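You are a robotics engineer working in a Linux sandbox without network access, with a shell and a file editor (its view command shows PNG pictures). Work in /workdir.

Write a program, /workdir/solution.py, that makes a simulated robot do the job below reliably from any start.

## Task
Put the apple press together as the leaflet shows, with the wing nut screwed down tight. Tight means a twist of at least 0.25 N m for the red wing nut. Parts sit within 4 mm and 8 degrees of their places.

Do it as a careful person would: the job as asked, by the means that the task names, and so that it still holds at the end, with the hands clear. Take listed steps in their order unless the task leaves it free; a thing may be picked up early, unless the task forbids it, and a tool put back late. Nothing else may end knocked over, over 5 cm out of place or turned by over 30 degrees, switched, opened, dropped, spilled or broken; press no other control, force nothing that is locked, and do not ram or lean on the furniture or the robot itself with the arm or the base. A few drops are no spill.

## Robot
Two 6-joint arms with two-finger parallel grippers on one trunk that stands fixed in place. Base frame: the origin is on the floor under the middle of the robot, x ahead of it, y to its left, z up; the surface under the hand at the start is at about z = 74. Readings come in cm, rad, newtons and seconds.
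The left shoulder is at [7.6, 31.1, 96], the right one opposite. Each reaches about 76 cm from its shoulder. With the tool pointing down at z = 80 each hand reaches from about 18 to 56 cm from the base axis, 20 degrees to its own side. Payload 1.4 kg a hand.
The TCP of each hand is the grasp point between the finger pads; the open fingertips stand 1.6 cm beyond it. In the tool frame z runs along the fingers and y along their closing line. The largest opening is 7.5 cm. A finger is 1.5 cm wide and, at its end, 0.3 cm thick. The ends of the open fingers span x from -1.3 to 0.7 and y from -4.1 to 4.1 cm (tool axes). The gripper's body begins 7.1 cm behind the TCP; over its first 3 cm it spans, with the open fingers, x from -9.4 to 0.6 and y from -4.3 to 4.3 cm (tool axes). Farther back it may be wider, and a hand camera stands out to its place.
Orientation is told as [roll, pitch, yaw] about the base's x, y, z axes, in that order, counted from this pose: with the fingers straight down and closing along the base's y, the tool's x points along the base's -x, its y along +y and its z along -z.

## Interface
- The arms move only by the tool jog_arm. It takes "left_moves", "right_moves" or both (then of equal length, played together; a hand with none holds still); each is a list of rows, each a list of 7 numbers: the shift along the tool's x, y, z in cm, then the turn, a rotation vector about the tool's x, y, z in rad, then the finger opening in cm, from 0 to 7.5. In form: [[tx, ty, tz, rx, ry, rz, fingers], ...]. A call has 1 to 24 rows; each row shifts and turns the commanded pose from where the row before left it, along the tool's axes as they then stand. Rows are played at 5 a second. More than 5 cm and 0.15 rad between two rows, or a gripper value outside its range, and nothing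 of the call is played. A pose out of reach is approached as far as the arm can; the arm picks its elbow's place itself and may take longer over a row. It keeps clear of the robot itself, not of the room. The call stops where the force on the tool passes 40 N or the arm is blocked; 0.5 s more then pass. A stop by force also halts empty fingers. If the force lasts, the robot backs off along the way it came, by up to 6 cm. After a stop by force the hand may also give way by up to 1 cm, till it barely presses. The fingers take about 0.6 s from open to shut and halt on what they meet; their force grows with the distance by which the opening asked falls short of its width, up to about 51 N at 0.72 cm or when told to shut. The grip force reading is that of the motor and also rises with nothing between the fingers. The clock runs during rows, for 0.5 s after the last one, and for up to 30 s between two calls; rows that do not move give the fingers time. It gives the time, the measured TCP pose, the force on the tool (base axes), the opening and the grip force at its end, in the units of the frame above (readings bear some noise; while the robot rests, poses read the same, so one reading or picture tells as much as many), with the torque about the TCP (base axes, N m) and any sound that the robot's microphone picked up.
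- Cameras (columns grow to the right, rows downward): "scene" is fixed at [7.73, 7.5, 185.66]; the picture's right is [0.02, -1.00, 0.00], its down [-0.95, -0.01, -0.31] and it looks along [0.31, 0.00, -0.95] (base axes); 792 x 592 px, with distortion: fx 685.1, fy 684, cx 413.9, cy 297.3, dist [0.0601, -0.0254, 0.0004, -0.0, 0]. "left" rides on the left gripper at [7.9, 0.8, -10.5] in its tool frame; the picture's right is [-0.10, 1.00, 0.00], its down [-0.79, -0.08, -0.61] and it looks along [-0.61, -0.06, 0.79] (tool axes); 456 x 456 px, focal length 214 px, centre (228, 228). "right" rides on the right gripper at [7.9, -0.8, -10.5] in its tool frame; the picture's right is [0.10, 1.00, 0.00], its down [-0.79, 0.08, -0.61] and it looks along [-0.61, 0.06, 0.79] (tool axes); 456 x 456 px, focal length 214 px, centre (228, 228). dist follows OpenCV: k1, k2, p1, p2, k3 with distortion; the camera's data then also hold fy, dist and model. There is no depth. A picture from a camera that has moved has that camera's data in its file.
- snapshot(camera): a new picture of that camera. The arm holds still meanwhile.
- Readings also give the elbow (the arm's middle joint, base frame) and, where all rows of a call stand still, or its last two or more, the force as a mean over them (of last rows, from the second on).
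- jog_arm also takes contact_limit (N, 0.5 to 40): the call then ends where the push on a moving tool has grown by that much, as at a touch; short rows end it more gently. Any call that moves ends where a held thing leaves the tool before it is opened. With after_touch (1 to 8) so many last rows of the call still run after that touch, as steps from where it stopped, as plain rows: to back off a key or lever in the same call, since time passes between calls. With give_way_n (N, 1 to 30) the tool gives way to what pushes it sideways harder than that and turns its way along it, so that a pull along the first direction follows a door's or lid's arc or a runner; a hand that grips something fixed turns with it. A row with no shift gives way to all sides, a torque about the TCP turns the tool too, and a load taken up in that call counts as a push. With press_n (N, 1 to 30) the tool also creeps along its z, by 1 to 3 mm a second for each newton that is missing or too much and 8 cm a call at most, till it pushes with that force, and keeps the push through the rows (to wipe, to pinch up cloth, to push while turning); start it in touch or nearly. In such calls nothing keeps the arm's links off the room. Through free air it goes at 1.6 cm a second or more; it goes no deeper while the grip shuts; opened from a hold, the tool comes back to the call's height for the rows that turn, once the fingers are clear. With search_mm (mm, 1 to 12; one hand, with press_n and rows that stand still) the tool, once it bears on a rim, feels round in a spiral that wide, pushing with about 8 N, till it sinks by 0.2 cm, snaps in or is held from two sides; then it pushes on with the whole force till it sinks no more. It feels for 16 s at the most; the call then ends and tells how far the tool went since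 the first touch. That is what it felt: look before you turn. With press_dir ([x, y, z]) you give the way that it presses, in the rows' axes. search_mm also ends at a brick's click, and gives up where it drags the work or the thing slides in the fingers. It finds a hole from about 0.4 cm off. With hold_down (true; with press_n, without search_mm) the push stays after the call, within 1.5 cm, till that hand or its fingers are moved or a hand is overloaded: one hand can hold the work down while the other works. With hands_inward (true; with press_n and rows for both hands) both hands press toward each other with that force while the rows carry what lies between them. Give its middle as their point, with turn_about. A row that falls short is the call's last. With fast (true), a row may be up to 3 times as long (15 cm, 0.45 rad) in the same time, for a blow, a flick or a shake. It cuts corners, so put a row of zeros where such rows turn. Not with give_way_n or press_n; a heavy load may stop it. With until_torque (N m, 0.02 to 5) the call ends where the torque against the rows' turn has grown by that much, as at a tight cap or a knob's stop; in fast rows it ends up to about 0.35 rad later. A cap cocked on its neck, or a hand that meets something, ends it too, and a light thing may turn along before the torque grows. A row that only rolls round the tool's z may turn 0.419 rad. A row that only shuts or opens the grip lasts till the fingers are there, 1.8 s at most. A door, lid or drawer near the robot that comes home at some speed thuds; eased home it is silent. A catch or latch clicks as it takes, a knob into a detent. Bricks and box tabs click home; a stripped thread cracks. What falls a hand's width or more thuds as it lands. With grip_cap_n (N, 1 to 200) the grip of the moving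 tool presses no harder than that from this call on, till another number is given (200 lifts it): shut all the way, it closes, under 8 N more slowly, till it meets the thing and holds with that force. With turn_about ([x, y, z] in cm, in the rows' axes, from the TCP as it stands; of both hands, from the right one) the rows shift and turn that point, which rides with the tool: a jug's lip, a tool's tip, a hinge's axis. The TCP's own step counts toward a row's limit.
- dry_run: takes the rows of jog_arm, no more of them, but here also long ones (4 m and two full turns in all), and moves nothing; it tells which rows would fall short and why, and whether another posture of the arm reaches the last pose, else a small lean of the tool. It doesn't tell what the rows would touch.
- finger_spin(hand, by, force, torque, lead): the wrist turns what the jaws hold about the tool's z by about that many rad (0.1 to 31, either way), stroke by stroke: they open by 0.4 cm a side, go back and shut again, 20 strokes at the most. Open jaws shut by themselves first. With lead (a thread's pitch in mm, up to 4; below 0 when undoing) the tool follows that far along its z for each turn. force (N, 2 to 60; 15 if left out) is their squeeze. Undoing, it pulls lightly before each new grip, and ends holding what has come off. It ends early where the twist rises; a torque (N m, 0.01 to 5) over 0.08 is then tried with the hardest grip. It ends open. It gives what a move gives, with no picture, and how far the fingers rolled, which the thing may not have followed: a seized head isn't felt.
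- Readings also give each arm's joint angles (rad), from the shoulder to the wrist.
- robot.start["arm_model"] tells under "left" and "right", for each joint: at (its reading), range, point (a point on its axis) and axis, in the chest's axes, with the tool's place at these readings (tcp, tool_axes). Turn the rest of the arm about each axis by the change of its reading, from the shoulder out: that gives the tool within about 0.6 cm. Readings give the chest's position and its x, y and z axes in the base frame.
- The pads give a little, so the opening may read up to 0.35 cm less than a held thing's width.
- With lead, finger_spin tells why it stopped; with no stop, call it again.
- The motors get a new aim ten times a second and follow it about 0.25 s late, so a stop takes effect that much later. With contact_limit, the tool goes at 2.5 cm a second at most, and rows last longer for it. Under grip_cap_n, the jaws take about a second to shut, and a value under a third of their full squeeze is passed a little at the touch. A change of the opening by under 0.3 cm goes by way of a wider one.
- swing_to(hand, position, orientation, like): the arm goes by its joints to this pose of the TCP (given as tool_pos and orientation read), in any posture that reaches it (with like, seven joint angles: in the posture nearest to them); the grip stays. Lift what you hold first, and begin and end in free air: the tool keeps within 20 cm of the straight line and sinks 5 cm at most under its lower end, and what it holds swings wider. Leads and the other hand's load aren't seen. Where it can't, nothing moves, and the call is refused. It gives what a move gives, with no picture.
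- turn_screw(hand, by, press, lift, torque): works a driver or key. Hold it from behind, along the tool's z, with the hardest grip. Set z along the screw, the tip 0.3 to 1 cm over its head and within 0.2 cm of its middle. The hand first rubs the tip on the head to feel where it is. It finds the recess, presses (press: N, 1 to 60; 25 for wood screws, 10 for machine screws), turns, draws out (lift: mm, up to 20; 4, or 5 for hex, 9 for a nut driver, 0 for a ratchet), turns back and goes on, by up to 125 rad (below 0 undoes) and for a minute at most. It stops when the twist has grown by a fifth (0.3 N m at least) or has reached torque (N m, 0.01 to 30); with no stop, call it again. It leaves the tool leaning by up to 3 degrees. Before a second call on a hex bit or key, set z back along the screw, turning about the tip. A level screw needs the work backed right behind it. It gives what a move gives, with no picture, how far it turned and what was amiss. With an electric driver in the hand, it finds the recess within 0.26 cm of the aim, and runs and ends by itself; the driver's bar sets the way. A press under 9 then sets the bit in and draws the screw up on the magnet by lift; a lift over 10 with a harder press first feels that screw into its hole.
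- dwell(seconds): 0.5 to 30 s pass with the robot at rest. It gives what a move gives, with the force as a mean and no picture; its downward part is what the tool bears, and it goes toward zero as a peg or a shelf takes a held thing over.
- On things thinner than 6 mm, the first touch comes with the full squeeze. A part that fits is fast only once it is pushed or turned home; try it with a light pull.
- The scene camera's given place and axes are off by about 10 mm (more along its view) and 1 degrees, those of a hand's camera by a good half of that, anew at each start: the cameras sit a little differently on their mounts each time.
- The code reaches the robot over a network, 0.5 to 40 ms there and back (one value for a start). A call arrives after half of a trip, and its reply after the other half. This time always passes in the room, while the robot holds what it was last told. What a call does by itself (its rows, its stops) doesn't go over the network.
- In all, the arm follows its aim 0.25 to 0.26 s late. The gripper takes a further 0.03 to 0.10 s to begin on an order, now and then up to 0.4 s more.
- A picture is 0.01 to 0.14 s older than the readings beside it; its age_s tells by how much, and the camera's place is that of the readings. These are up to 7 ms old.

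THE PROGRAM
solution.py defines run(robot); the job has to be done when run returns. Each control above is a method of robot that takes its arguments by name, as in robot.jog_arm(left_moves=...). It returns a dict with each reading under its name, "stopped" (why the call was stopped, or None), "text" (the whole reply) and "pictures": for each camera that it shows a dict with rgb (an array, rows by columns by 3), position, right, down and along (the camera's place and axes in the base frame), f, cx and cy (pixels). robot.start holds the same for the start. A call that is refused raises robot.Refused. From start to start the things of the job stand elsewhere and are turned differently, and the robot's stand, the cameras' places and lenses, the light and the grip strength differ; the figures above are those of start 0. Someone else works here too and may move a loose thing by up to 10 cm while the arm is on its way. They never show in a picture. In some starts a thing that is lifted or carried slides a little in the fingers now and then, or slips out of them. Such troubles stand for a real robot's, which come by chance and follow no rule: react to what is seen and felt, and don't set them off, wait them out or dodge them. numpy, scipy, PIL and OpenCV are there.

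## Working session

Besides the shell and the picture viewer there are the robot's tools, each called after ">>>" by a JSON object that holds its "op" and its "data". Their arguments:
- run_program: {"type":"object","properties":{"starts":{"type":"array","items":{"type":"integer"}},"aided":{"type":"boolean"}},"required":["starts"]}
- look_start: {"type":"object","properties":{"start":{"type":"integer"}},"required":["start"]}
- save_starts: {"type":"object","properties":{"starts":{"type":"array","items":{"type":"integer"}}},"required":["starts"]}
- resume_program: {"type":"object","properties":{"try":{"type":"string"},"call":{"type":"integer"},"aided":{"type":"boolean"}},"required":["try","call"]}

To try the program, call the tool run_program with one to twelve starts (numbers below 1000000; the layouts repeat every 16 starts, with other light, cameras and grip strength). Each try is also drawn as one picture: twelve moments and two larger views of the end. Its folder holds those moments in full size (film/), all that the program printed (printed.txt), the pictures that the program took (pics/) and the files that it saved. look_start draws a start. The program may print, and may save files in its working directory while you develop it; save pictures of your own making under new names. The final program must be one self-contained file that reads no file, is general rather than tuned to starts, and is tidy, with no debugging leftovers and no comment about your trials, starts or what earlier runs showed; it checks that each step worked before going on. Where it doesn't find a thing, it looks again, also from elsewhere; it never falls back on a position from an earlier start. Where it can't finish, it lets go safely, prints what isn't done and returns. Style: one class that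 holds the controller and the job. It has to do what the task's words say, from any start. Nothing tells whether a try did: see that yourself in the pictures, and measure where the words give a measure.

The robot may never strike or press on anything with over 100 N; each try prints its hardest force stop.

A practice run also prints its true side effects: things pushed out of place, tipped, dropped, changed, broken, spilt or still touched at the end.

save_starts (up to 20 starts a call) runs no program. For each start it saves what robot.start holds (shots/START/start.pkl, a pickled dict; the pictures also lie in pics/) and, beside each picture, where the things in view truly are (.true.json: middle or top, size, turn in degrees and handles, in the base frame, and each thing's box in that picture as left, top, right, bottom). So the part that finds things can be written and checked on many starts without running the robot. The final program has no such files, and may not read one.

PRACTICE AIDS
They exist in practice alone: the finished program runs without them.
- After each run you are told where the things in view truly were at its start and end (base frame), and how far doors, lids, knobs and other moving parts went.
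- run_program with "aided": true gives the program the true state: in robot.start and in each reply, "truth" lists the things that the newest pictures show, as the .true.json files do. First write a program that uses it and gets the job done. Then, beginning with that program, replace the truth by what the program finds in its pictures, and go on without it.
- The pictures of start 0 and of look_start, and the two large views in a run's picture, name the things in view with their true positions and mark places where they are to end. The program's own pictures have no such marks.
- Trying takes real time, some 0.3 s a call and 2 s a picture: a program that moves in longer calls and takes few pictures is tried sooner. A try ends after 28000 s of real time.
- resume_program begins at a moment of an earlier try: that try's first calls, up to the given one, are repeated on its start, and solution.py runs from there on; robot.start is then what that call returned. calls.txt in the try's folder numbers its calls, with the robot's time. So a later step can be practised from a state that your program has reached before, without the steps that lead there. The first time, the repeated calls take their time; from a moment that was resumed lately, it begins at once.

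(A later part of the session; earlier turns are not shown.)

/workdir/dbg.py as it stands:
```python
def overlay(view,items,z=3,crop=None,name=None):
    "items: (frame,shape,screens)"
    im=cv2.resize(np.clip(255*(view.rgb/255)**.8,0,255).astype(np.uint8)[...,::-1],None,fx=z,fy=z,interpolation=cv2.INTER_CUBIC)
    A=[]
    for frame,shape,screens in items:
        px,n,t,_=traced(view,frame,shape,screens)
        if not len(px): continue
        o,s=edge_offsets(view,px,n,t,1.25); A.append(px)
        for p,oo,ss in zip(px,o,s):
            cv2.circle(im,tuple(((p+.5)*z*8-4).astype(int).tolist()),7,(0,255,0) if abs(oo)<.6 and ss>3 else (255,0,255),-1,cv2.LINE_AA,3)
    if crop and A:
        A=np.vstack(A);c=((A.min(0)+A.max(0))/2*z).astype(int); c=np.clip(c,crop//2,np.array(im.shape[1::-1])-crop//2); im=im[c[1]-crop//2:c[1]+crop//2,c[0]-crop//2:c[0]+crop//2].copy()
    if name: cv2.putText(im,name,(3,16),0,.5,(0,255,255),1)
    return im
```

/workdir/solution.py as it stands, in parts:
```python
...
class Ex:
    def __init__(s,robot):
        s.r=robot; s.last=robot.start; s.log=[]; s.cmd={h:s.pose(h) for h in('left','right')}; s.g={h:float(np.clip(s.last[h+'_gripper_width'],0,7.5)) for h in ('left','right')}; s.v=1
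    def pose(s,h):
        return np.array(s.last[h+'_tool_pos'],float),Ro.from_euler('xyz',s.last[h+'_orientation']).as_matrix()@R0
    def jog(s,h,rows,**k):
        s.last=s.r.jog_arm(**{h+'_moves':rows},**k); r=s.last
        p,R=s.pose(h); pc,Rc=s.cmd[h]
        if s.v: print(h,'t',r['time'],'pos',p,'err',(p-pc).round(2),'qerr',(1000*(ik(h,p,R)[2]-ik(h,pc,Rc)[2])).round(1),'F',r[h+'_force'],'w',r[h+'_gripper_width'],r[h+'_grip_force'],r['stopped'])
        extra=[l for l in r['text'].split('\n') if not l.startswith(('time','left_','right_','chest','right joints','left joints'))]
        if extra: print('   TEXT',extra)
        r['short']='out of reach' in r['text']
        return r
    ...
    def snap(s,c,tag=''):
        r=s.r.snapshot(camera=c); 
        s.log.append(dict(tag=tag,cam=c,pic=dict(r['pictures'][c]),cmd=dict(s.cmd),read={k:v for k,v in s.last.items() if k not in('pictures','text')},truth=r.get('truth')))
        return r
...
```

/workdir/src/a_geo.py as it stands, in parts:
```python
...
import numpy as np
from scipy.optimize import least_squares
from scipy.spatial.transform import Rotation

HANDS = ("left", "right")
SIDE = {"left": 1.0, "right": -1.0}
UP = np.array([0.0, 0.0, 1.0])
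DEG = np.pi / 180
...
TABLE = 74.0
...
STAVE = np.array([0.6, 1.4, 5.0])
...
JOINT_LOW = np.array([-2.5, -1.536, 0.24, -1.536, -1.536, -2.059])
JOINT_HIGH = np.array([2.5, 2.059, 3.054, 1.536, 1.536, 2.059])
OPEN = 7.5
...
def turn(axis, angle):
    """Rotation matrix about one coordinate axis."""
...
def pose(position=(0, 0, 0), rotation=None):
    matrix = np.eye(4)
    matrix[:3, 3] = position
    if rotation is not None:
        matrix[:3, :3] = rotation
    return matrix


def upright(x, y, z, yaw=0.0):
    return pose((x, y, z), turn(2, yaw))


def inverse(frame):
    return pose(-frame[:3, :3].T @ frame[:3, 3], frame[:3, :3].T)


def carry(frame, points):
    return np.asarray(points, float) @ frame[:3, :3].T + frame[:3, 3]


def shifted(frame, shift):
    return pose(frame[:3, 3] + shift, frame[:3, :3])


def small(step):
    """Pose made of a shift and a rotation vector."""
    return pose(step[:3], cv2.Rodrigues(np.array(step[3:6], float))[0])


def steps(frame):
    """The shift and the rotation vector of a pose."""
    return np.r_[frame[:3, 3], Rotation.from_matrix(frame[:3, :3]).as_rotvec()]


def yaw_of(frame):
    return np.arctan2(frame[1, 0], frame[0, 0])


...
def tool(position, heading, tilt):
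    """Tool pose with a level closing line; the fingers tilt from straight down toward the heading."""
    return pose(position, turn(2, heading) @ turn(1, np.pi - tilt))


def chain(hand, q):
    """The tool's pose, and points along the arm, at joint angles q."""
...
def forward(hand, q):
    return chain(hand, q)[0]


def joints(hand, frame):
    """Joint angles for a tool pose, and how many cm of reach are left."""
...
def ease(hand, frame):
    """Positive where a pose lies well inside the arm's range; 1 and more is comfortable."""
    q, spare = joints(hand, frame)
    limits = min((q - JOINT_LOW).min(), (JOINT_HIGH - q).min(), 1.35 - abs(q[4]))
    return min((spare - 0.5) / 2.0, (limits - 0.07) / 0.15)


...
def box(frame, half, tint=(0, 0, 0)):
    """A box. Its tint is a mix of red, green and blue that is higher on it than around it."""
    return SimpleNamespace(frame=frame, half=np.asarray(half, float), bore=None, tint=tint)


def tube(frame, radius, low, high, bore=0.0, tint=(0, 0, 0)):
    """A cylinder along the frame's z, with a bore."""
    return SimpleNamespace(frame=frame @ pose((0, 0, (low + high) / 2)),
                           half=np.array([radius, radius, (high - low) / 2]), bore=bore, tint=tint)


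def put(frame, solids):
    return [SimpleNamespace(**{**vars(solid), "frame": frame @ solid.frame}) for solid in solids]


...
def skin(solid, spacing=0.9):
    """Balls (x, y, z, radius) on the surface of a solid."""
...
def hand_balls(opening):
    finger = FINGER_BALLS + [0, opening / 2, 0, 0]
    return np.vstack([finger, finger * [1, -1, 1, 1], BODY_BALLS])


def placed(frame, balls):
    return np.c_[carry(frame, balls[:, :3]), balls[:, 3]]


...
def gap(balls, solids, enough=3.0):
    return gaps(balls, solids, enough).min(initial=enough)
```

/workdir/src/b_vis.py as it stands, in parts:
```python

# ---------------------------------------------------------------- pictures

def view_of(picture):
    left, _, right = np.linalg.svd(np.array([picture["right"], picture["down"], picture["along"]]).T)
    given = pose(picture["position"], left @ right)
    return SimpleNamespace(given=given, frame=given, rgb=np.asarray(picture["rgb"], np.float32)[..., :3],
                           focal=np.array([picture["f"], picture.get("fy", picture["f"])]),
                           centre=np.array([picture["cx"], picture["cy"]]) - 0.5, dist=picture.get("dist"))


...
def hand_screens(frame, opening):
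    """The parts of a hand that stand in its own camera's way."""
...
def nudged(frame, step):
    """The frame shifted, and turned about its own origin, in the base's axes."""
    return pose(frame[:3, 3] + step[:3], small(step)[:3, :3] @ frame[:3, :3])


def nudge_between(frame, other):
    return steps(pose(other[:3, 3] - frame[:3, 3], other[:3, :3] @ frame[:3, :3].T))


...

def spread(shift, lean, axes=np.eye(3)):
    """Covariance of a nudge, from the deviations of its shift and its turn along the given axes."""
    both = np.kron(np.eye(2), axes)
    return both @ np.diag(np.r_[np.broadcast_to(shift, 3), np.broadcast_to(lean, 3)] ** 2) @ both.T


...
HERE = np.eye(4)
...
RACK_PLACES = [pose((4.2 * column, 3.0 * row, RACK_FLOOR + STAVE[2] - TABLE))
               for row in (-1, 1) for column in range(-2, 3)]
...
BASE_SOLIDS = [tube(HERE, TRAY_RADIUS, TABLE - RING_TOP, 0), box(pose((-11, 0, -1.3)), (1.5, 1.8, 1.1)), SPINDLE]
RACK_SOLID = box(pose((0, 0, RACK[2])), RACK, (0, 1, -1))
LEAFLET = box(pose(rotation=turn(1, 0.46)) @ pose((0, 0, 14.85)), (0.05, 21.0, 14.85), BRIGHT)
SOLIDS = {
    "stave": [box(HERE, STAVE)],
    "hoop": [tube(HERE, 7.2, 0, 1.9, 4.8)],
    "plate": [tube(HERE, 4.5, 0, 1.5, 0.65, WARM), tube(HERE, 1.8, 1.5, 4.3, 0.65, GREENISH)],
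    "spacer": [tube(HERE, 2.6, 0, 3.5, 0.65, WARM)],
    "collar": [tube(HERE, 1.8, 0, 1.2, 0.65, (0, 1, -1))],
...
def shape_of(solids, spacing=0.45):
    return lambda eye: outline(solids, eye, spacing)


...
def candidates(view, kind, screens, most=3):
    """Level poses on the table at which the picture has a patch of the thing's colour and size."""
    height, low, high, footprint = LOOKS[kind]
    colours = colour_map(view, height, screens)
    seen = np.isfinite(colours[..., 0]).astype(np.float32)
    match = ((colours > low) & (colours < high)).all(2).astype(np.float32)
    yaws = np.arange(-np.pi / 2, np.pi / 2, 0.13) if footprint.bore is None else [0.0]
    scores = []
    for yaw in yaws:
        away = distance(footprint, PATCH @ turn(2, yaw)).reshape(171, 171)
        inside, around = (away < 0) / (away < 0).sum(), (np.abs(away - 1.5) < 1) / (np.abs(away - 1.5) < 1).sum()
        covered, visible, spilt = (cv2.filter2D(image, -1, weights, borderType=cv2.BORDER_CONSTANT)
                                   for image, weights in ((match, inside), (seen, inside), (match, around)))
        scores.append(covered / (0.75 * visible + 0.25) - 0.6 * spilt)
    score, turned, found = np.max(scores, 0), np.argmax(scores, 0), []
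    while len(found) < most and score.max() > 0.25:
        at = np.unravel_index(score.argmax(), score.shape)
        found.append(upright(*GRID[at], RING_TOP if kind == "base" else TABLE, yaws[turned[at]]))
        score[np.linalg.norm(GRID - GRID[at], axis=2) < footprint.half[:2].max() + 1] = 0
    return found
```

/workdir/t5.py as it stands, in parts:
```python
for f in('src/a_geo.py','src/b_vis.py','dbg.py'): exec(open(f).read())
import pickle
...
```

View /workdir/v/m.png

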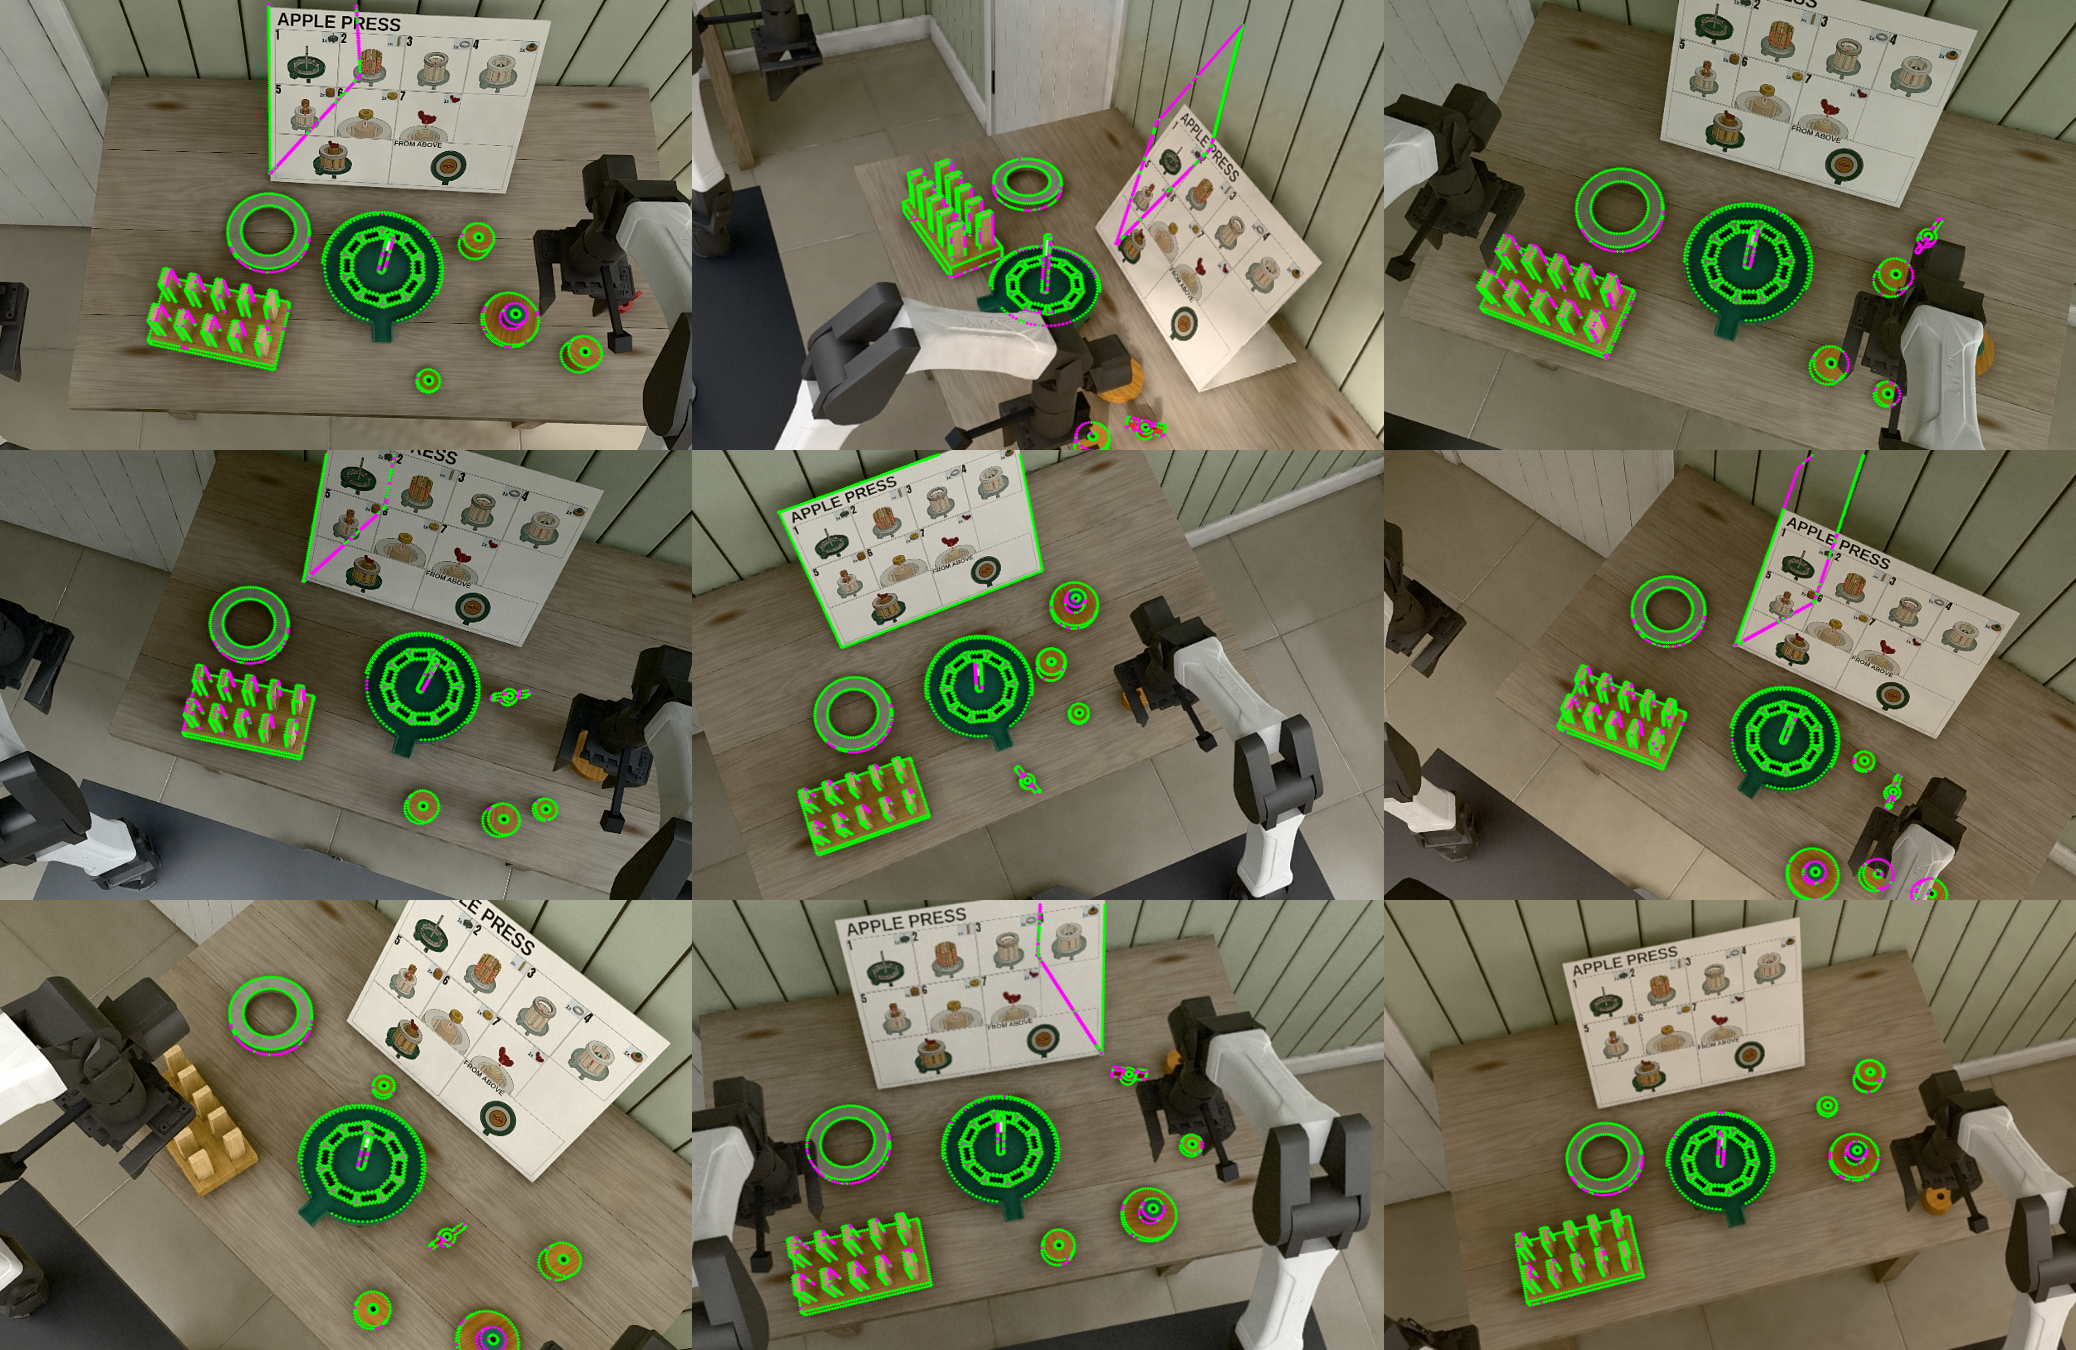

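```bash
cd /workdir; python3 - <<'EOF'
s=open('src/a_geo.py').read()
s=s.replace("from scipy.optimize import least_squares\n","from scipy.sparse.csgraph import dijkstra\n")
s=s.replace('''def put(frame, solids):''','''def rod(start, end, radius):
    along = (end - start) / np.linalg.norm(end - start)
    rotation = turn(2, np.arctan2(along[1], along[0])) @ turn(1, np.arccos(along[2]))
    return tube(pose(start, rotation), radius, -0.6 * radius, np.linalg.norm(end - start) + 0.6 * radius)


def put(frame, solids):''')
s+='''

def arm_balls(hand, q, balls):
    """Balls on the forearm and the wrist, and the given ones on the tool, at joint angles q."""
    frame, (_, elbow, wrist, motor) = chain(hand, q)
    links = np.vstack([np.linspace(elbow, wrist, 6), np.linspace(wrist, motor, 3)])
    return np.vstack([placed(frame, balls), np.c_[links, np.full(len(links), 4.0)]])


def arm_solids(hand, frame):
    points = chain(hand, joints(hand, frame)[0])[1]
    links = [rod(start, end, 4.5) for start, end in zip(points, points[1:])]
    return links + put(frame, [box(pose((-4.4, 0, -7.8)), (5.2, 5.5, 1.8)), box(pose((-1.5, 0, -2.3)), (2.5, 4.6, 4)),
                               tube(pose((-4.3, 0, 0)), 3.3, -21, -8), box(pose((4.5, 0, -12.2)), (6, 1.9, 1.9))])


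def route(hand, start, goal, balls, solids, random):
    """Joint angles of the corners of a way between two postures that keeps clear of the solids, or None."""
    def room(q):
        return gap(arm_balls(hand, q, balls), solids, 6.0)

    ends = [(forward(hand, q)[:3, 3], room(q) - 0.15) for q in (start, goal)]

    def spare(q):
        point = forward(hand, q)[:3, 3]
        return room(q) - min(2.5, *(own + 0.25 * max(0, np.linalg.norm(point - end) - 1) for end, own in ends))

    def clear(first, second):
        trail = np.array([arm_balls(hand, q, balls[::12])[:, :3] for q in np.linspace(first, second, 7)])
        length, part = 6 * np.linalg.norm(np.diff(trail, axis=0), axis=2).max() + 1e-6, 0.0
        while part < 1:
            left = spare(first + part * (second - first))
            if left < 0:
                return False
            part += max(left, 0.5) / length
        return True

    corners, verdicts = [start, goal], {}
    for width in (0.0, 0.3, 0.6, 1.0):
        raised = [shifted(forward(hand, q), height * UP) for q in (start, goal) for height in (3, 6, 10, 15) if not width]
        drawn = [start + random.uniform(-0.1, 1.1) * (goal - start) + width * random.standard_normal(6)
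                 for _ in range(int(80 * width))]
        corners += [q for q in [joints(hand, frame)[0] for frame in raised] + drawn
                    if (q > JOINT_LOW + 0.07).all() and (q < JOINT_HIGH - 0.07).all()
                    and ease(hand, forward(hand, q)) > 0 and spare(q) > 0]
        scaled = np.array(corners) * [50, 45, 35, 22, 18, 10]
        lengths = np.linalg.norm(scaled[:, None] - scaled, axis=2) + 2.0
        for _ in range(150):
            for (a, b), verdict in verdicts.items():
                lengths[a, b] = lengths[b, a] = lengths[a, b] if verdict else np.inf
            before, way = dijkstra(lengths, indices=1, return_predecessors=True)[1], [0]
            if before[0] < 0:
                break
            while way[-1] != 1:
                way.append(before[way[-1]])
            for leg in zip(way, way[1:]):
                if leg not in verdicts:
                    verdicts[leg] = clear(*(corners[k] for k in leg))
                if not verdicts[leg]:
                    break
            else:
                return [corners[k] for k in way]
    return None
'''
open('src/a_geo.py','w').write(s)
s=open('src/b_vis.py').read()
s=s.replace('''def spread(shift, lean, axes=np.eye(3)):
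    """Covariance of a nudge, from the deviations of its shift and its turn along the given axes."""
    both = np.kron(np.eye(2), axes)
''','''def spread(shift, lean, axes=np.eye(3), pivot=(0, 0, 0)):
    """Covariance of a nudge, from the deviations of its shift and of its turn about a pivot, along given axes."""
    both = np.kron(np.eye(2), axes)
    both[:3, 3:] = np.cross(pivot, axes.T).T
''')
s=s.replace('''SOLIDS = {
''','''SOLIDS = {
    "base": BASE_SOLIDS,
    "leaflet": [LEAFLET],
    "rack": [RACK_SOLID],
''')
s=s.replace('''    yaws = np.arange(-np.pi / 2, np.pi / 2, 0.13) if footprint.bore is None else [0.0]
''','''    widest = 0.6 if kind == "leaflet" else np.pi / 2
    yaws = np.arange(-widest, widest, 0.12) if footprint.bore is None else [0.0]
''')
open('src/b_vis.py','w').write(s)
EOF
cat > src/c_job.py <<'EOF'


# ---------------------------------------------------------------- grips

FURNITURE = [box(pose((55, 0, TABLE - 5)), (45, 70, 5)), box(pose((3, 0, 86.3)), (12, 41, 3))]
HALF_TURNS = [upright(0, 0, 0, yaw) for yaw in (0, np.pi)]
ALL_TURNS = [upright(0, 0, 0, yaw) for yaw in np.arange(24) * np.pi / 12]


def grip(point, heading, tilt, width, cost=0.0, pad=0.0):
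    """A way to hold a part: the tool's pose on it, with the pads `pad` beyond the TCP on the point."""
    frame = tool(point, heading, tilt * DEG) @ pose((0, 0, -pad))
    return SimpleNamespace(frame=frame, width=width, cost=cost + ((tilt - 25) / 25) ** 2)


GRIPS = {
    "stave": [grip((0, 0, 4.3), 0, tilt, 2.8, 0.5) for tilt in range(10, 76, 5)]
             + [grip((0, -back, 4.3), np.pi / 2, tilt, 1.2, back) for tilt in range(10, 76, 5) for back in (0, 0.5)],
}


def strain(hand, frame, rise, room):
    """The cost of working at a pose and `rise` above it, with so much room round the hand."""
    comfort = min(ease(hand, frame), ease(hand, shifted(frame, rise * UP)))
    if comfort < 0:
        return np.inf
    room = room() if callable(room) else room
    return np.where(room > 0.1, 4 * max(0, 1 - comfort) ** 2 + 8 * np.maximum(0, 0.8 - room) ** 2, np.inf)


# ---------------------------------------------------------------- controller and job

# What is calibrated on the way: the base's place, the scene camera's mount and, for each arm, the joints'
# zeros, their sag, the shoulder's place and the camera's mount.
ERRORS = {"base": slice(0, 3), "scene": slice(3, 9), "left": slice(9, 27), "right": slice(27, 45)}
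DEVIATIONS = np.repeat([2.0, 0.1, 1.0, 0.015] + 2 * [0.03, 0.0003, 0.25, 0.45, 0.01], [2, 1, 3, 3] + 2 * [6, 3, 3, 3, 3])
UNMODELLED = spread(0.08, 0.003)


class ApplePress:
    """Calibrates the arms on the press's base, finds the parts and puts them together."""

    def __init__(self, robot):
        self.robot, self.reading = robot, robot.start
        self.random = np.random.default_rng(0)
        self.aim = {hand: self.read(hand) for hand in HANDS}
        self.aim_known = dict.fromkeys(HANDS, False)
        self.opening = dict.fromkeys(HANDS, OPEN)
        self.mount = {hand: inverse(self.read(hand)) @ view_of(robot.start["pictures"][hand]).given for hand in HANDS}
        self.errors, self.doubt, self.sightings = np.zeros(len(DEVIATIONS)), np.diag(DEVIATIONS**2), []
        self.first_base = None
        kinds = ["base", "leaflet", "rack", "hoop", "plate", "spacer", "spacer", "collar", "nut"] + 10 * ["stave"]
        self.things = [SimpleNamespace(kind=kind, frame=None, hand=None, in_hand=None, slot=None, done=False)
                       for kind in kinds]
        self.base, self.leaflet, self.rack = self.things[:3]
        self.parts, self.staves = self.things[3:9], self.things[9:]
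        for stave, slot in zip(self.staves, RACK_PLACES):
            stave.slot = slot

    # ------------------------------------------------------------ where the hands are

    def read(self, hand):
        rotation = Rotation.from_euler("xyz", self.reading[hand + "_orientation"]).as_matrix()
        return pose(self.reading[hand + "_tool_pos"], rotation @ np.diag([-1.0, 1.0, -1.0]))

    def corrected(self, hand, frame, errors=None):
        """The true pose of the tool for a pose as it is read."""
        own = (self.errors if errors is None else errors)[ERRORS[hand]]
        q = joints(hand, frame)[0]
        levers = (carry(frame, (-3, 0, -10)) - chain(hand, q)[1][:3]) @ turn(2, q[0])[:, 0] - [35, 20, 8]
        return shifted(forward(hand, q + own[:6] + np.r_[0, own[6:9] * levers, 0, 0]), own[9:12])

    def as_read(self, hand, frame):
        """The pose that is read when the tool truly is at the given one."""
        guess = frame
        for _ in range(4):
            guess = guess @ inverse(self.corrected(hand, guess)) @ frame
        return guess

    def where(self, hand):
        return self.corrected(hand, self.read(hand))

    def width(self, hand):
        return float(self.reading[hand + "_gripper_width"])

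    def solids(self, *without, hand=None):
        """The things as solids, and the arms; for a hand, without its own arm and load."""
        found = []
        for thing in self.things:
            if thing.frame is not None and not any(thing is other for other in without) and (not hand or thing.hand != hand):
                found += put(self.where(thing.hand) @ thing.in_hand if thing.hand else thing.frame, SOLIDS[thing.kind])
        return found + [solid for other in HANDS if other != hand for solid in arm_solids(other, self.where(other))]

    def obstacles(self, hand, *without):
        return FURNITURE + self.solids(*without, hand=hand)

    def balls(self, hand):
        """Balls on the hand and on what it holds, in the tool frame."""
        load = [skin(solid) for thing in self.things if thing.hand == hand for solid in put(thing.in_hand, SOLIDS[thing.kind])]
        return np.vstack([hand_balls(max(self.width(hand), self.opening[hand]))] + load)

    # ------------------------------------------------------------ moving

    def play(self, hand, frames, **options):
        """Takes the commanded pose through the frames, one to a row. Tells whether it got to the last."""
        for first in range(0, len(frames), 24):
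            part = frames[first:first + 24]
            rows = [[*map(float, steps(inverse(before) @ after)), float(self.opening[hand])]
                    for before, after in zip([self.aim[hand]] + part, part)]
            self.reading = self.robot.jog_arm(**{hand + "_moves": rows}, **options)
            if self.reading["stopped"] or "out of reach" in self.reading["text"]:
                self.aim[hand], self.aim_known[hand] = self.read(hand), False
                return False
            self.aim[hand] = part[-1]
        return True

    def glide(self, hand, nudge, pace=1.0, **options):
        """Moves the commanded pose along a straight line, by `pace` cm to a row."""
        count = int(max(np.linalg.norm(nudge[:3]) / pace, np.linalg.norm(nudge[3:]) / min(0.05 * pace, 0.12))) + 1
        frames = [nudged(self.aim[hand], np.asarray(nudge) * k / count) for k in range(1, count + 1)]
        return self.play(hand, frames + frames[-1:], **options)

    def rise(self, hand, height, pace=1.0, **options):
        return self.glide(hand, np.r_[height * UP, 0, 0, 0], pace, **options)

    def steer(self, hand, frame, gain=1.0, pace=1.0, **options):
        """Moves the commanded pose by what separates the tool from a true pose."""
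        return self.glide(hand, gain * nudge_between(self.read(hand), self.as_read(hand, frame)), pace, **options)

    def anchor(self, hand):
        """Gives the arm its commanded pose outright, as a stop leaves it unknown."""
        frame = self.aim[hand]
        angles = Rotation.from_matrix(frame[:3, :3] @ np.diag([-1.0, 1.0, -1.0])).as_euler("xyz")
        try:
            self.reading = self.robot.swing_to(hand=hand, position=frame[:3, 3].tolist(), orientation=angles.tolist())
            self.aim_known[hand] = True
        except self.robot.Refused:
            self.aim[hand] = self.read(hand)

    def travel(self, hand, frame):
        """Goes through free air to a true pose. Tells whether it got there."""
        if not self.aim_known[hand]:
            self.anchor(hand)
        start = joints(hand, self.corrected(hand, self.aim[hand]))[0]
        corners = route(hand, start, joints(hand, frame)[0], self.balls(hand), self.obstacles(hand), self.random)
        if corners is None:
            return False
        corners = [joints(hand, self.aim[hand])[0]] + [joints(hand, self.as_read(hand, forward(hand, q)))[0] for q in corners[1:]]
        frames = []
        for first, second in zip(corners, corners[1:]):
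            trail = [forward(hand, q) for q in np.linspace(first, second, 9)]
            moves = np.array([steps(inverse(a) @ b) for a, b in zip(trail, trail[1:])])
            count = int(8 * np.linalg.norm(moves.reshape(-1, 2, 3) / [[2.6], [0.085]], axis=2).max()) + 2
            parts = np.linspace(0, 1, count + 1)[1:]
            frames += [forward(hand, first + (t - 0.08 * np.sin(2 * np.pi * t)) * (second - first)) for t in parts]
        return self.play(hand, frames + frames[-1:], **{})

    def fingers(self, hand, opening, **options):
        self.opening[hand] = float(np.clip(opening, 0, OPEN))
        self.play(hand, 3 * [self.aim[hand]], **options)

    def park(self, hand):
        return self.travel(hand, tool((24, 47 * SIDE[hand], 104), 0.7 * SIDE[hand], 15 * DEG))

    # ------------------------------------------------------------ seeing

    def camera(self, view, errors):
        """The true pose of the camera that took a picture."""
        own = errors[ERRORS[view.name]]
        if view.name == "scene":
            return view.given @ small(own)
        mount = self.mount[view.name]
        return self.corrected(view.name, view.given @ inverse(mount), errors) @ mount @ small(own[12:])

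    def picture(self, name):
        view = view_of(self.robot.snapshot(camera=name)["pictures"][name])
        view.name = name
        view.frame = self.camera(view, self.errors)
        return view

    def tool_in(self, view):
        return self.corrected(view.name, view.given @ inverse(self.mount[view.name]))

    def screens(self, view, *without):
        if view.name == "scene":
            return self.solids(*without)
        load = [solid for thing in self.things if thing.hand == view.name and not any(thing is other for other in without)
                for solid in put(self.tool_in(view) @ thing.in_hand, SOLIDS[thing.kind])]
        return self.solids(*without, hand=view.name) + load + hand_screens(self.tool_in(view), self.width(view.name))

    def base_at(self, errors):
        x, y, yaw = errors[ERRORS["base"]]
        return nudged(self.first_base, np.array([x, y, 0, 0, 0, yaw]))

    def misfit(self, view, seen, errors, frame=None):
        """The nudge from the base, or from a fixed frame, to where the camera has seen it."""
        return nudge_between(self.base_at(errors) if frame is None else frame, self.camera(view, errors) @ seen)

    def slope(self, view, seen, frame=None):
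        slope, here = np.zeros((6, len(self.errors))), self.misfit(view, seen, self.errors, frame)
        for k in np.r_[ERRORS["base"], ERRORS[view.name]]:
            errors = self.errors + 1e-3 * DEVIATIONS * (np.arange(len(self.errors)) == k)
            slope[:, k] = (self.misfit(view, seen, errors, frame) - here) / (1e-3 * DEVIATIONS[k])
        return slope

    def blur(self, view, frame):
        """How far off a fixed frame may show in a picture, as a covariance."""
        slope = self.slope(view, inverse(view.frame) @ frame, frame)
        return slope @ self.doubt @ slope.T + UNMODELLED

    def see_base(self, view):
        """Fits the base in a picture and learns from it. Gives its pose as this picture has it, or None."""
        slope = self.slope(view, inverse(view.frame) @ self.base.frame)
        found = fit(view, self.base.frame, base_shape, slope @ self.doubt @ slope.T + 2 * UNMODELLED,
                    self.screens(view, self.base))
        if found.share < 0.55 or found.count < 50:
            return None
        seen = inverse(view.frame) @ found.frame
        self.sightings.append((SimpleNamespace(name=view.name, given=view.given), seen, self.slope(view, seen),
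                               np.linalg.inv(found.doubt + UNMODELLED)))
        for attempt in range(5):
            firmness, pull = np.diag(DEVIATIONS**-2), -self.errors / DEVIATIONS**2
            for old, old_seen, slope, weight in self.sightings:
                misfit = self.misfit(old, old_seen, self.errors)
                weight = weight / (1 + (misfit @ weight @ misfit / 25 if attempt > 1 else 0))
                firmness, pull = firmness + slope.T @ weight @ slope, pull - slope.T @ weight @ misfit
            self.doubt = np.linalg.inv(firmness)
            self.errors = self.errors + self.doubt @ pull
        self.base.frame, view.frame = self.base_at(self.errors), self.camera(view, self.errors)
        return view.frame @ seen

    def shape(self, thing):
        if thing is self.rack:
            return shape_of([RACK_SOLID] + [box(stave.slot, STAVE) for stave in self.racked()], 0.6)
        return base_shape if thing is self.base else shape_of(SOLIDS[thing.kind], 0.9 if thing is self.leaflet else 0.3)

    def racked(self):
        return [stave for stave in self.staves if stave.slot is not None]

    def put_down(self, thing, frame):
        """Notes where a thing is."""
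        thing.frame = frame
        if thing is self.rack:
            for stave in self.racked():
                stave.frame = None if frame is None else frame @ stave.slot

    def fit_thing(self, view, thing, frame, doubt):
        screens = self.screens(view, thing, *(self.racked() if thing is self.rack else []))
        found = fit(view, frame, self.shape(thing), doubt + self.blur(view, frame), screens)
        found.good = found.share > 0.52 and found.count > 40
        return found

    def find(self, view, thing):
        """Looks all over a picture for a thing that stands on the table."""
        frames = candidates(view, thing.kind, self.screens(view, thing, *(self.racked() if thing is self.rack else [])))
        if thing is self.rack:
            frames = [frame @ HALF_TURNS[k] for frame in frames for k in range(1 + (len(self.racked()) < 10))]
        for frame in frames:
            eye = view.frame[:3, 3]
            found = self.fit_thing(view, thing, frame, spread((0.6, 0.6, 0.05), (0.003, 0.003, 0.1)))
            if found.good:
                ray = found.frame[:3, 3] - eye
                self.put_down(thing, upright(*(eye + ray * (frame[2, 3] - eye[2]) / ray[2]), yaw_of(found.frame)))
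                return True
        return False

    def viewpoints(self, hand, target, reach, count):
        """Poses from which a hand's camera has the target in view below its fingers, unlike each other."""
        obstacles, balls, found = self.obstacles(hand), self.balls(hand), []
        bearing = np.arctan2(target[1] - 30 * SIDE[hand], target[0] - 6)
        for _ in range(1500):
            frame = tool((0, 0, 0), bearing + self.random.uniform(-1, 1), self.random.uniform(5, 55) * DEG)
            eye = frame @ self.mount[hand]
            sight = eye[:3, :3] @ [self.random.uniform(-0.2, 0.2), -0.36, 0.93]
            frame = shifted(frame, target - self.random.uniform(*reach) * sight - eye[:3, 3])
            if ease(hand, frame) > 0.6 and gap(arm_balls(hand, joints(hand, frame)[0], balls), obstacles, 5) > 4:
                found.append(frame)
            if len(found) == 40:
                break
        postures = np.array([joints(hand, frame)[0] for frame in found]).reshape(-1, 6)
        apart, chosen = np.linalg.norm(postures - postures.sum(0) / max(len(found), 1), axis=1), []
        for _ in range(min(count, len(found))):
            best = apart.argmax() if chosen else apart.argmin()
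            chosen.append(found[best])
            fresh = np.linalg.norm(postures - postures[best], axis=1)
            apart = np.minimum(apart, fresh) if len(chosen) > 1 else fresh
        return chosen

    def missing(self):
        return [thing for thing in self.things if thing.frame is None and thing.kind != "stave"]

    def search(self, view):
        """Takes from a picture whatever it shows of the things that are missing."""
        if self.base.frame is None:
            self.first_base = HERE
            if not self.find(view, self.base):
                return
            self.first_base = self.base.frame
        self.see_base(view)
        for thing in self.missing():
            self.find(view, thing)

    def survey(self):
        """Looks with the scene camera, and then with the hands, till nothing is missing."""
        for hand in HANDS:
            self.park(hand)
        self.search(self.picture("scene"))
        for place, hand in product(((48, 22), (50, 0), (62, 20), (36, 10), (45, 35)), HANDS):
            if not self.missing():
                return
            for frame in self.viewpoints(hand, np.array([place[0], place[1] * SIDE[hand], TABLE]), (38, 46), 1):
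                if self.travel(hand, frame):
                    self.search(self.picture(hand))
            self.park(hand)
        if self.missing():
            raise RuntimeError("can't find the " + ", ".join(thing.kind for thing in self.missing()))

    def calibrate(self, hand):
        seen = 0
        for frame in self.viewpoints(hand, self.base.frame[:3, 3], (19, 30), 12):
            if seen < 6 and self.travel(hand, frame):
                seen += self.see_base(self.picture(hand)) is not None
        self.park(hand)
        if seen < 3:
            raise RuntimeError(f"the {hand} hand can't make out the base")

    def begin(self):
        for hand in HANDS:
            here = self.read(hand)
            if here[2, 3] < 98:
                self.steer(hand, tool((*here[:2, 3], 99), 0, 15 * DEG), pace=2.5)
        self.survey()
        for hand in HANDS[::-1]:
            self.calibrate(hand)
EOF
cat > dev.py <<'EOF'


# ================================================================ development only
import pickle,time,os
np.set_printoptions(suppress=True,precision=2,linewidth=220)
EOF
cat dbg.py >> dev.py; cat >> dev.py <<'EOF'
_fit=fit
LOG=[];PEND={}
def fit(view,frame,shape,doubt,screens=()):
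    t=time.time();r=_fit(view,frame,shape,doubt,screens)
    import sys; who=sys._getframe(1); th=who.f_locals.get('thing'); tag=who.f_code.co_name+(':'+th.kind if th else '')
    print('   fit',getattr(view,'n',''),view.name,tag,'share %.2f/%d'%(r.share,r.count),nudge_between(frame,r.frame)*[1,1,1,57.3,57.3,57.3],'sd',(np.sqrt(np.diag(r.doubt))*[10,10,10,57.3,57.3,57.3]).round(1))
    LOG.append(dict(n=view.n,tag=tag,cam=view.frame.copy(),prior=frame,frame=r.frame,doubt=doubt,screens=[vars(s) for s in screens]))
    if r.share>.3:
        PEND.setdefault('items',[]).append((SimpleNamespace(**vars(view)),r.frame,shape,screens))
    return r
def flush():
    it=PEND.pop('items',None)
    if it:
        v=it[-1][0];os.makedirs('ov',exist_ok=True)
        cv2.imwrite('ov/%03d_%s.jpg'%(v.n,v.name),overlay(v,[(v.frame@inverse(a.frame)@f,s,put(v.frame@inverse(a.frame),c)) for a,f,s,c in it],z=2))
class Spy:
    def __init__(s,r,n=0): s.r=r;s.start=r.start;s.Refused=r.Refused;s.n=n;s.truth=None
    def __getattr__(s,k):
        def f(**a):
            r=getattr(s.r,k)(**a);s.n+=1
            ex=[l for l in r['text'].split('\n') if l and not l.startswith(('time','left_','right_','chest'))]
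            if (ex and k!='snapshot') or r['stopped']: print('   call',s.n,k,r['stopped'],ex)
            if r.get('truth'): s.truth=r['truth']
            return r
        return f
class Dev(ApplePress):
    def picture(self,name):
        flush();v=super().picture(name);v.n=self.robot.n
        LOG.append(dict(n=v.n,tag='picture',name=name,given=v.given,errors=self.errors.copy(),mount=self.mount,width={h:self.width(h) for h in HANDS},truth=self.robot.truth));return v
    def travel(self,hand,frame):
        t=time.time();r=super().travel(hand,frame)
        print('  travel',self.robot.n,hand,frame[:3,3],r,'%.1fs'%(time.time()-t),'t=%.0f'%self.reading['time'],'off',nudge_between(frame,self.where(hand))*[1,1,1,57.3,57.3,57.3]);return r
    def keep(self,tag):
        flush();d={k:v for k,v in vars(self).items() if k not in('robot','reading')}
        pickle.dump((self.robot.n,d),open('state_%s.pkl'%tag,'wb'));pickle.dump(LOG,open('log.pkl','wb'));print('KEPT',tag,'call',self.robot.n)
    def report(self):
        for h in HANDS:
            e=self.errors[ERRORS[h]];print(h,'q',e[:6]*57.3,'sag',e[6:9]*1e4,'sh',e[9:12],'he',e[12:15],e[15:]*57.3)
        print('base',self.base.frame[:3,3],yaw_of(self.base.frame)*57.3)
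        for t in self.things[1:9]: print(t.kind,None if t.frame is None else t.frame[:3,3],end='; ')
        print()
def resumed(robot,path):
    n,d=pickle.load(open('/workdir/runs/'+path,'rb'));j=Dev.__new__(Dev);vars(j).update(d);j.robot=Spy(robot,n);j.reading=robot.start;return j
EOF
cat > build.sh <<'EOF'
#!/bin/bash
# build.sh [experiment]  -> solution.py
cd /workdir
if [ -z "$1" ]; then cat src/a_geo.py src/b_vis.py src/c_job.py src/d_job.py src/z_run.py > solution.py
else cat src/a_geo.py src/b_vis.py src/c_job.py src/d_job.py dev.py $1 > solution.py; fi
python3 -m py_compile solution.py
EOF
chmod +x build.sh; touch src/d_job.py
cat > x1.py <<'EOF'
def run(robot):
    j=Dev(Spy(robot));t=time.time()
    try: j.begin()
    finally:
        j.report();j.keep('cal');print('real',time.time()-t)
        for v,s,_,w in j.sightings: m=j.misfit(v,s,j.errors);print(v.name,m*[10,10,10,57.3,57.3,57.3],round(m@w@m,1))
EOF
./build.sh x1.py
```

```text
(no output)
```

>>> {"op": "run_program", "data": {"starts": [0,1], "aided": true}}

```text
start 0: the program ran to its end; ended at 91 s after 37 calls; force stops 0; side effects: none; picture: runs/007_start0/film.png
truly, at the start (base frame, cm): beech stave middle [44.8, 30.9, 80.0], turned -101.0 degrees; beech stave middle [44.0, 26.7, 80.0], turned -101.0 degrees; beech stave middle [43.3, 22.6, 80.0], turned -101.0 degrees; beech stave middle [42.5, 18.5, 80.0], turned -101.0 degrees; beech stave middle [41.7, 14.3, 80.0], turned -101.0 degrees; beech stave middle [38.9, 32.0, 80.0], turned -101.0 degrees; beech stave middle [38.1, 27.8, 80.0], turned -101.0 degrees; beech stave middle [37.4, 23.7, 80.0], turned -101.0 degrees; beech stave middle [36.6, 19.6, 80.0], turned -101.0 degrees; beech stave middle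 [35.8, 15.4, 80.0], turned -101.0 degrees; steel hoop middle [57.1, 15.8, 74.9], turned 90.0 degrees; round pressing plate middle [42.3, -25.1, 76.1], turned -16.0 degrees; spacer block middle [36.5, -35.9, 75.7], turned -136.0 degrees; spacer block middle [56.1, -20.1, 75.7], turned -73.0 degrees; brass thrust collar middle [31.6, -11.3, 74.6], turned -32.0 degrees; red wing nut middle [45.5, -43.9, 75.5], turned -56.0 degrees
truly, at the end (base frame, cm): beech stave middle [44.8, 30.9, 80.0], turned -101.0 degrees; beech stave middle [44.0, 26.7, 80.0], turned -101.0 degrees; beech stave middle [43.3, 22.6, 80.0], turned -101.0 degrees; beech stave middle [42.5, 18.5, 80.0], turned -101.0 degrees; beech stave middle [41.7, 14.3, 80.0], turned -101.0 degrees; beech stave middle [38.9, 32.0, 80.0], turned -101.0 degrees; beech stave middle [38.1, 27.8, 80.0], turned -101.0 degrees; beech stave middle [37.4, 23.7, 80.0], turned -101.0 degrees; beech stave middle [36.6, 19.6, 80.0], turned -101.0 degrees; beech stave middle [35.8, 15.4, 80.0], turned -101.0 degrees; steel hoop middle [57.1, 15.8, 74.9], turned 90.0 degrees; round pressing plate middle [42.3, -25.1, 76.1], turned -16.0 degrees; spacer block middle [36.5, -35.9, 75.7], turned -136.0 degrees; spacer block middle [56.1, -20.1, 75.7], turned -73.0 degrees; brass thrust collar middle [31.6, -11.3, 74.6], turned -32.0 degrees; red wing nut middle [45.5, -43.9, 75.5], turned -56.0 degrees
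ff [-0.03  0.06 -0.18  0.21  0.2  -0.52]
   fit 29 left see_base share 0.82/507 [ 0.23 -0.15 -0.21 -0.18  0.23  0.21] sd [0.2 0.2 0.1 0.1 0.1 0.2]
   call 30 jog_arm None ["left joints allow a turn about the tool's z of: [3.142, -1.047]"]
  travel 30 left [43.   -3.86 92.59] True 2.2s t=72 off [ 0.03 -0.01  0.1  -0.38 -0.15 -0.51]
   fit 31 left see_base share 0.86/524 [ 0.04 -0.09  0.12  0.    0.28 -0.27] sd [0.1 0.  0.1 0.1 0.1 0.1]
   call 32 jog_arm None ["left joints allow a turn about the tool's z of: [1.396, -2.618]"]
  travel 32 left [43.38  5.08 90.96] True 2.7s t=78 off [-0.08  0.08 -0.16  0.26  0.43  0.56]
   fit 33 left see_base share 0.83/516 [ 0.07  0.04 -0.06  0.06 -0.21  0.03] sd [0.1 0.2 0.1 0.1 0.1 0.1]
   call 34 jog_arm None ["left joints allow a turn about the tool's z of: [3.142, -1.047]"]
  travel 34 left [38.85 -6.28 88.12] True 3.1s t=82 off [ 0.06 -0.06  0.06 -0.14 -0.07 -0.31]
   fit 35 left see_base share 0.79/511 [-0.04 -0.01  0.18 -0.23  0.23  0.08] sd [0.2 0.1 0.1 0.  0.1 0.1]
   call 36 jog_arm None ["left joints allow a turn about the tool's z of: [2.269, -1.92]"]
   call 37 jog_arm None ["left joints allow a turn about the tool's z of: [2.094, -2.269]"]
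  travel 37 left [ 24.  47. 104.] True 5.6s t=90 off [ 0.07  0.1  -0.03  0.16  0.    0.38]
left q [-1.47 -0.27  0.48 -1.34  0.86  1.22] sag [0.83 0.95 1.49] sh [-0.15 -0.05  0.02] he [ 0.4  -0.15 -0.63] [-0.18  0.24  0.18]
right q [-1.48 -0.2   0.8   2.49  0.11 -0.59] sag [-0.54 -0.39 -0.21] sh [ 0.07  0.07 -0.11] he [-0.05 -0.35  0.06] [-0.14 -0.07 -0.1 ]
base [49.14 -4.45 79.6 ] -1.303198456024504
leaflet [67.25 -5.33 74.  ]; rack [39.16 22.94 74.  ]; hoop [55.87 15.55 74.  ]; plate [ 40.86 -25.42  74.  ]; spacer [ 54.6  -20.39  74.  ]; spacer [ 34.9  -36.16  74.  ]; collar [ 30.19 -11.4   74.  ]; nut [ 43.86 -44.28  74.  ]; 
KEPT cal call 37
real 88.38425397872925
scene [-0.08  0.01  0.09  0.04 -0.02  0.06] 0.1
right [-0.21  0.71 -0.14  0.04  0.18  0.03] 1.8
right [-0.08 -0.48  0.94 -0.04  0.1   0.11] 2.2
right [ 0.59 -0.46 -0.27  0.04 -0.21 -0.02] 2.3
right [-0.13  0.02  0.7   0.02  0.1  -0.02] 1.1
right [-0.02 -0.27 -1.03  0.21 -0.04  0.03] 3.0
right [-0.31  0.42 -0.11 -0.02  0.06 -0.07] 0.7
left [ 0.2  -0.11  0.08 -0.    0.02 -0.04] 0.1
left [-0.6  -0.01 -0.84 -0.25  0.12 -0.05] 3.9
left [ 0.22 -0.04 -0.21 -0.08  0.04  0.2 ] 1.1
left [ 0.05 -0.11  0.24  0.04  0.15 -0.2 ] 1.9
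left [ 0.45  0.31 -0.63 -0.03 -0.14  0.  ] 1.7
left [-0.27 -0.12  1.38 -0.11  0.2   0.08] 4.7

start 1: the program ran to its end; ended at 106 s after 45 calls; force stops 0; side effects: none; picture: runs/007_start1/film.png
truly, at the start (base frame, cm): beech stave middle [51.0, 38.8, 80.0], turned -81.0 degrees; beech stave middle [51.6, 34.6, 80.0], turned -81.0 degrees; beech stave middle [52.3, 30.5, 80.0], turned -81.0 degrees; beech stave middle [52.9, 26.3, 80.0], turned -81.0 degrees; beech stave middle [53.6, 22.2, 80.0], turned -81.0 degrees; beech stave middle [45.0, 37.8, 80.0], turned -81.0 degrees; beech stave middle [45.7, 33.7, 80.0], turned -81.0 degrees; beech stave middle [46.4, 29.5, 80.0], turned -81.0 degrees; beech stave middle [47.0, 25.4, 80.0], turned -81.0 degrees; beech stave middle [47.7, 21.2, 80.0], turned -81.0 degrees; steel hoop middle [68.7, 37.8, 74.9], turned 161.0 degrees; round pressing plate middle [64.6, -13.7, 76.1], turned 112.0 degrees; spacer block middle [45.1, -33.0, 75.7], turned 69.0 degrees; spacer block middle [55.1, -24.1, 75.7], turned -1.0 degrees; brass thrust collar middle [52.5, -15.7, 74.6], turned 88.0 degrees; red wing nut middle [64.4, -24.6, 75.5], turned -34.0 degrees
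truly, at the end (base frame, cm): beech stave middle [51.0, 38.8, 80.0], turned -81.0 degrees; beech stave middle [51.6, 34.6, 80.0], turned -81.0 degrees; beech stave middle [52.3, 30.5, 80.0], turned -81.0 degrees; beech stave middle [52.9, 26.3, 80.0], turned -81.0 degrees; beech stave middle [53.6, 22.2, 80.0], turned -81.0 degrees; beech stave middle [45.0, 37.8, 80.0], turned -81.0 degrees; beech stave middle [45.7, 33.7, 80.0], turned -81.0 degrees; beech stave middle [46.4, 29.5, 80.0], turned -81.0 degrees; beech stave middle [47.0, 25.4, 80.0], turned -81.0 degrees; beech stave middle [47.7, 21.2, 80.0], turned -81.0 degrees; steel hoop middle [68.7, 37.8, 74.9], turned 161.0 degrees; round pressing plate middle [64.6, -13.7, 76.1], turned 112.0 degrees; spacer block middle [45.1, -33.0, 75.7], turned 69.0 degrees; spacer block middle [55.1, -24.1, 75.7], turned -1.0 degrees; brass thrust collar middle [52.5, -15.7, 74.6], turned 88.0 degrees; red wing nut middle [64.4, -24.6, 75.5], turned -34.0 degrees
low a turn about the tool's z of: [2.793, -1.396]"]
   call 38 jog_arm None ["left joints allow a turn about the tool's z of: [2.793, -1.396]"]
  travel 38 left [46.34  1.43 89.  ] True 4.6s t=92 off [-0.1   0.07 -0.15  0.34  0.73 -0.19]
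   fit 39 left see_base share 0.79/509 [ 0.04 -0.03  0.25 -0.33  0.13  0.09] sd [0.3 0.1 0.1 0.1 0.1 0.1]
   call 40 jog_arm None ["left joints allow a turn about the tool's z of: [1.222, -2.967]"]
  travel 40 left [51.74 17.34 91.58] True 2.6s t=97 off [ 0.04 -0.    0.04  0.09  0.07  0.42]
   fit 41 left see_base share 0.80/518 [ 0.01  0.03  0.03 -0.21  0.03  0.02] sd [0.1 0.2 0.1 0.1 0.1 0.1]
   call 42 jog_arm None ["left joints allow a turn about the tool's z of: [1.745, -2.443]"]
  travel 42 left [52.05  7.75 92.81] True 1.4s t=99 off [ 0.03 -0.06  0.14 -0.18 -0.39 -0.18]
   fit 43 left see_base share 0.84/509 [ 0.16 -0.28 -0.13 -0.44  0.28 -0.1 ] sd [0.1 0.1 0.1 0.1 0.1 0.1]
   call 44 jog_arm None ["left joints allow a turn about the tool's z of: [2.094, -2.269]"]
   call 45 jog_arm None ["left joints allow a turn about the tool's z of: [2.094, -2.269]"]
  travel 45 left [ 24.  47. 104.] True 4.6s t=106 off [ 0.14  0.06 -0.02  0.09 -0.24 -0.35]
left q [-0.14 -0.2   0.38  1.41  1.88  0.04] sag [3.29 1.99 2.53] sh [-0.07  0.02  0.06] he [ 0.1  -0.29 -0.98] [-0.24  0.11  0.06]
right q [ 0.16 -0.41  0.38  1.28 -0.26  0.52] sag [3.44 1.37 3.6 ] sh [0.13 0.05 0.02] he [ 0.25 -0.01  0.75] [ 0.36 -0.06 -0.11]
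base [58.96  6.75 79.6 ] -0.08658106440266236
leaflet [77.69  1.34 74.  ]; rack [49.29 31.26 74.  ]; hoop [68.61 39.22 74.  ]; plate [ 64.72 -12.41  74.  ]; spacer [ 55.19 -22.86  74.  ]; spacer [ 45.24 -31.81  74.  ]; collar [ 52.59 -14.46  74.  ]; nut [ 64.51 -23.27  74.  ]; 
KEPT cal call 45
real 101.11643433570862
scene [ 0.06  0.06 -0.02 -0.03  0.09  0.06] 0.3
left [-0.59 -0.15 -1.27  0.41 -0.36 -0.26] 9.6
right [ 2.65  3.77 -2.5   0.11  0.25  0.65] 11.4
right [-0.53  0.48 -1.09  0.02  0.04  0.03] 2.7
right [-0.07 -0.18  0.26 -0.05  0.1  -0.04] 0.6
right [ 0.67 -0.52 -0.42  0.25 -0.05 -0.01] 3.2
right [-0.51  0.23  1.63  0.14 -0.06 -0.09] 5.5
right [ 1.01 -0.79  0.98  0.17 -0.05 -0.11] 5.2
right [-0.67  0.06 -0.75 -0.02  0.04  0.03] 1.6
left [-0.11 -0.46 -0.59 -0.15  0.06 -0.04] 1.7
left [-0.36  0.08  1.14 -0.06  0.32  0.07] 5.2
left [ 0.12  0.68 -0.89 -0.11  0.02  0.05] 2.4
left [ 0.3  -0.17  1.82 -0.25  0.13  0.12] 8.1
left [ 0.38  0.74  0.31 -0.09 -0.02  0.06] 1.5
left [ 0.11 -1.07 -0.39 -0.28  0.2  -0.09] 5.4
```

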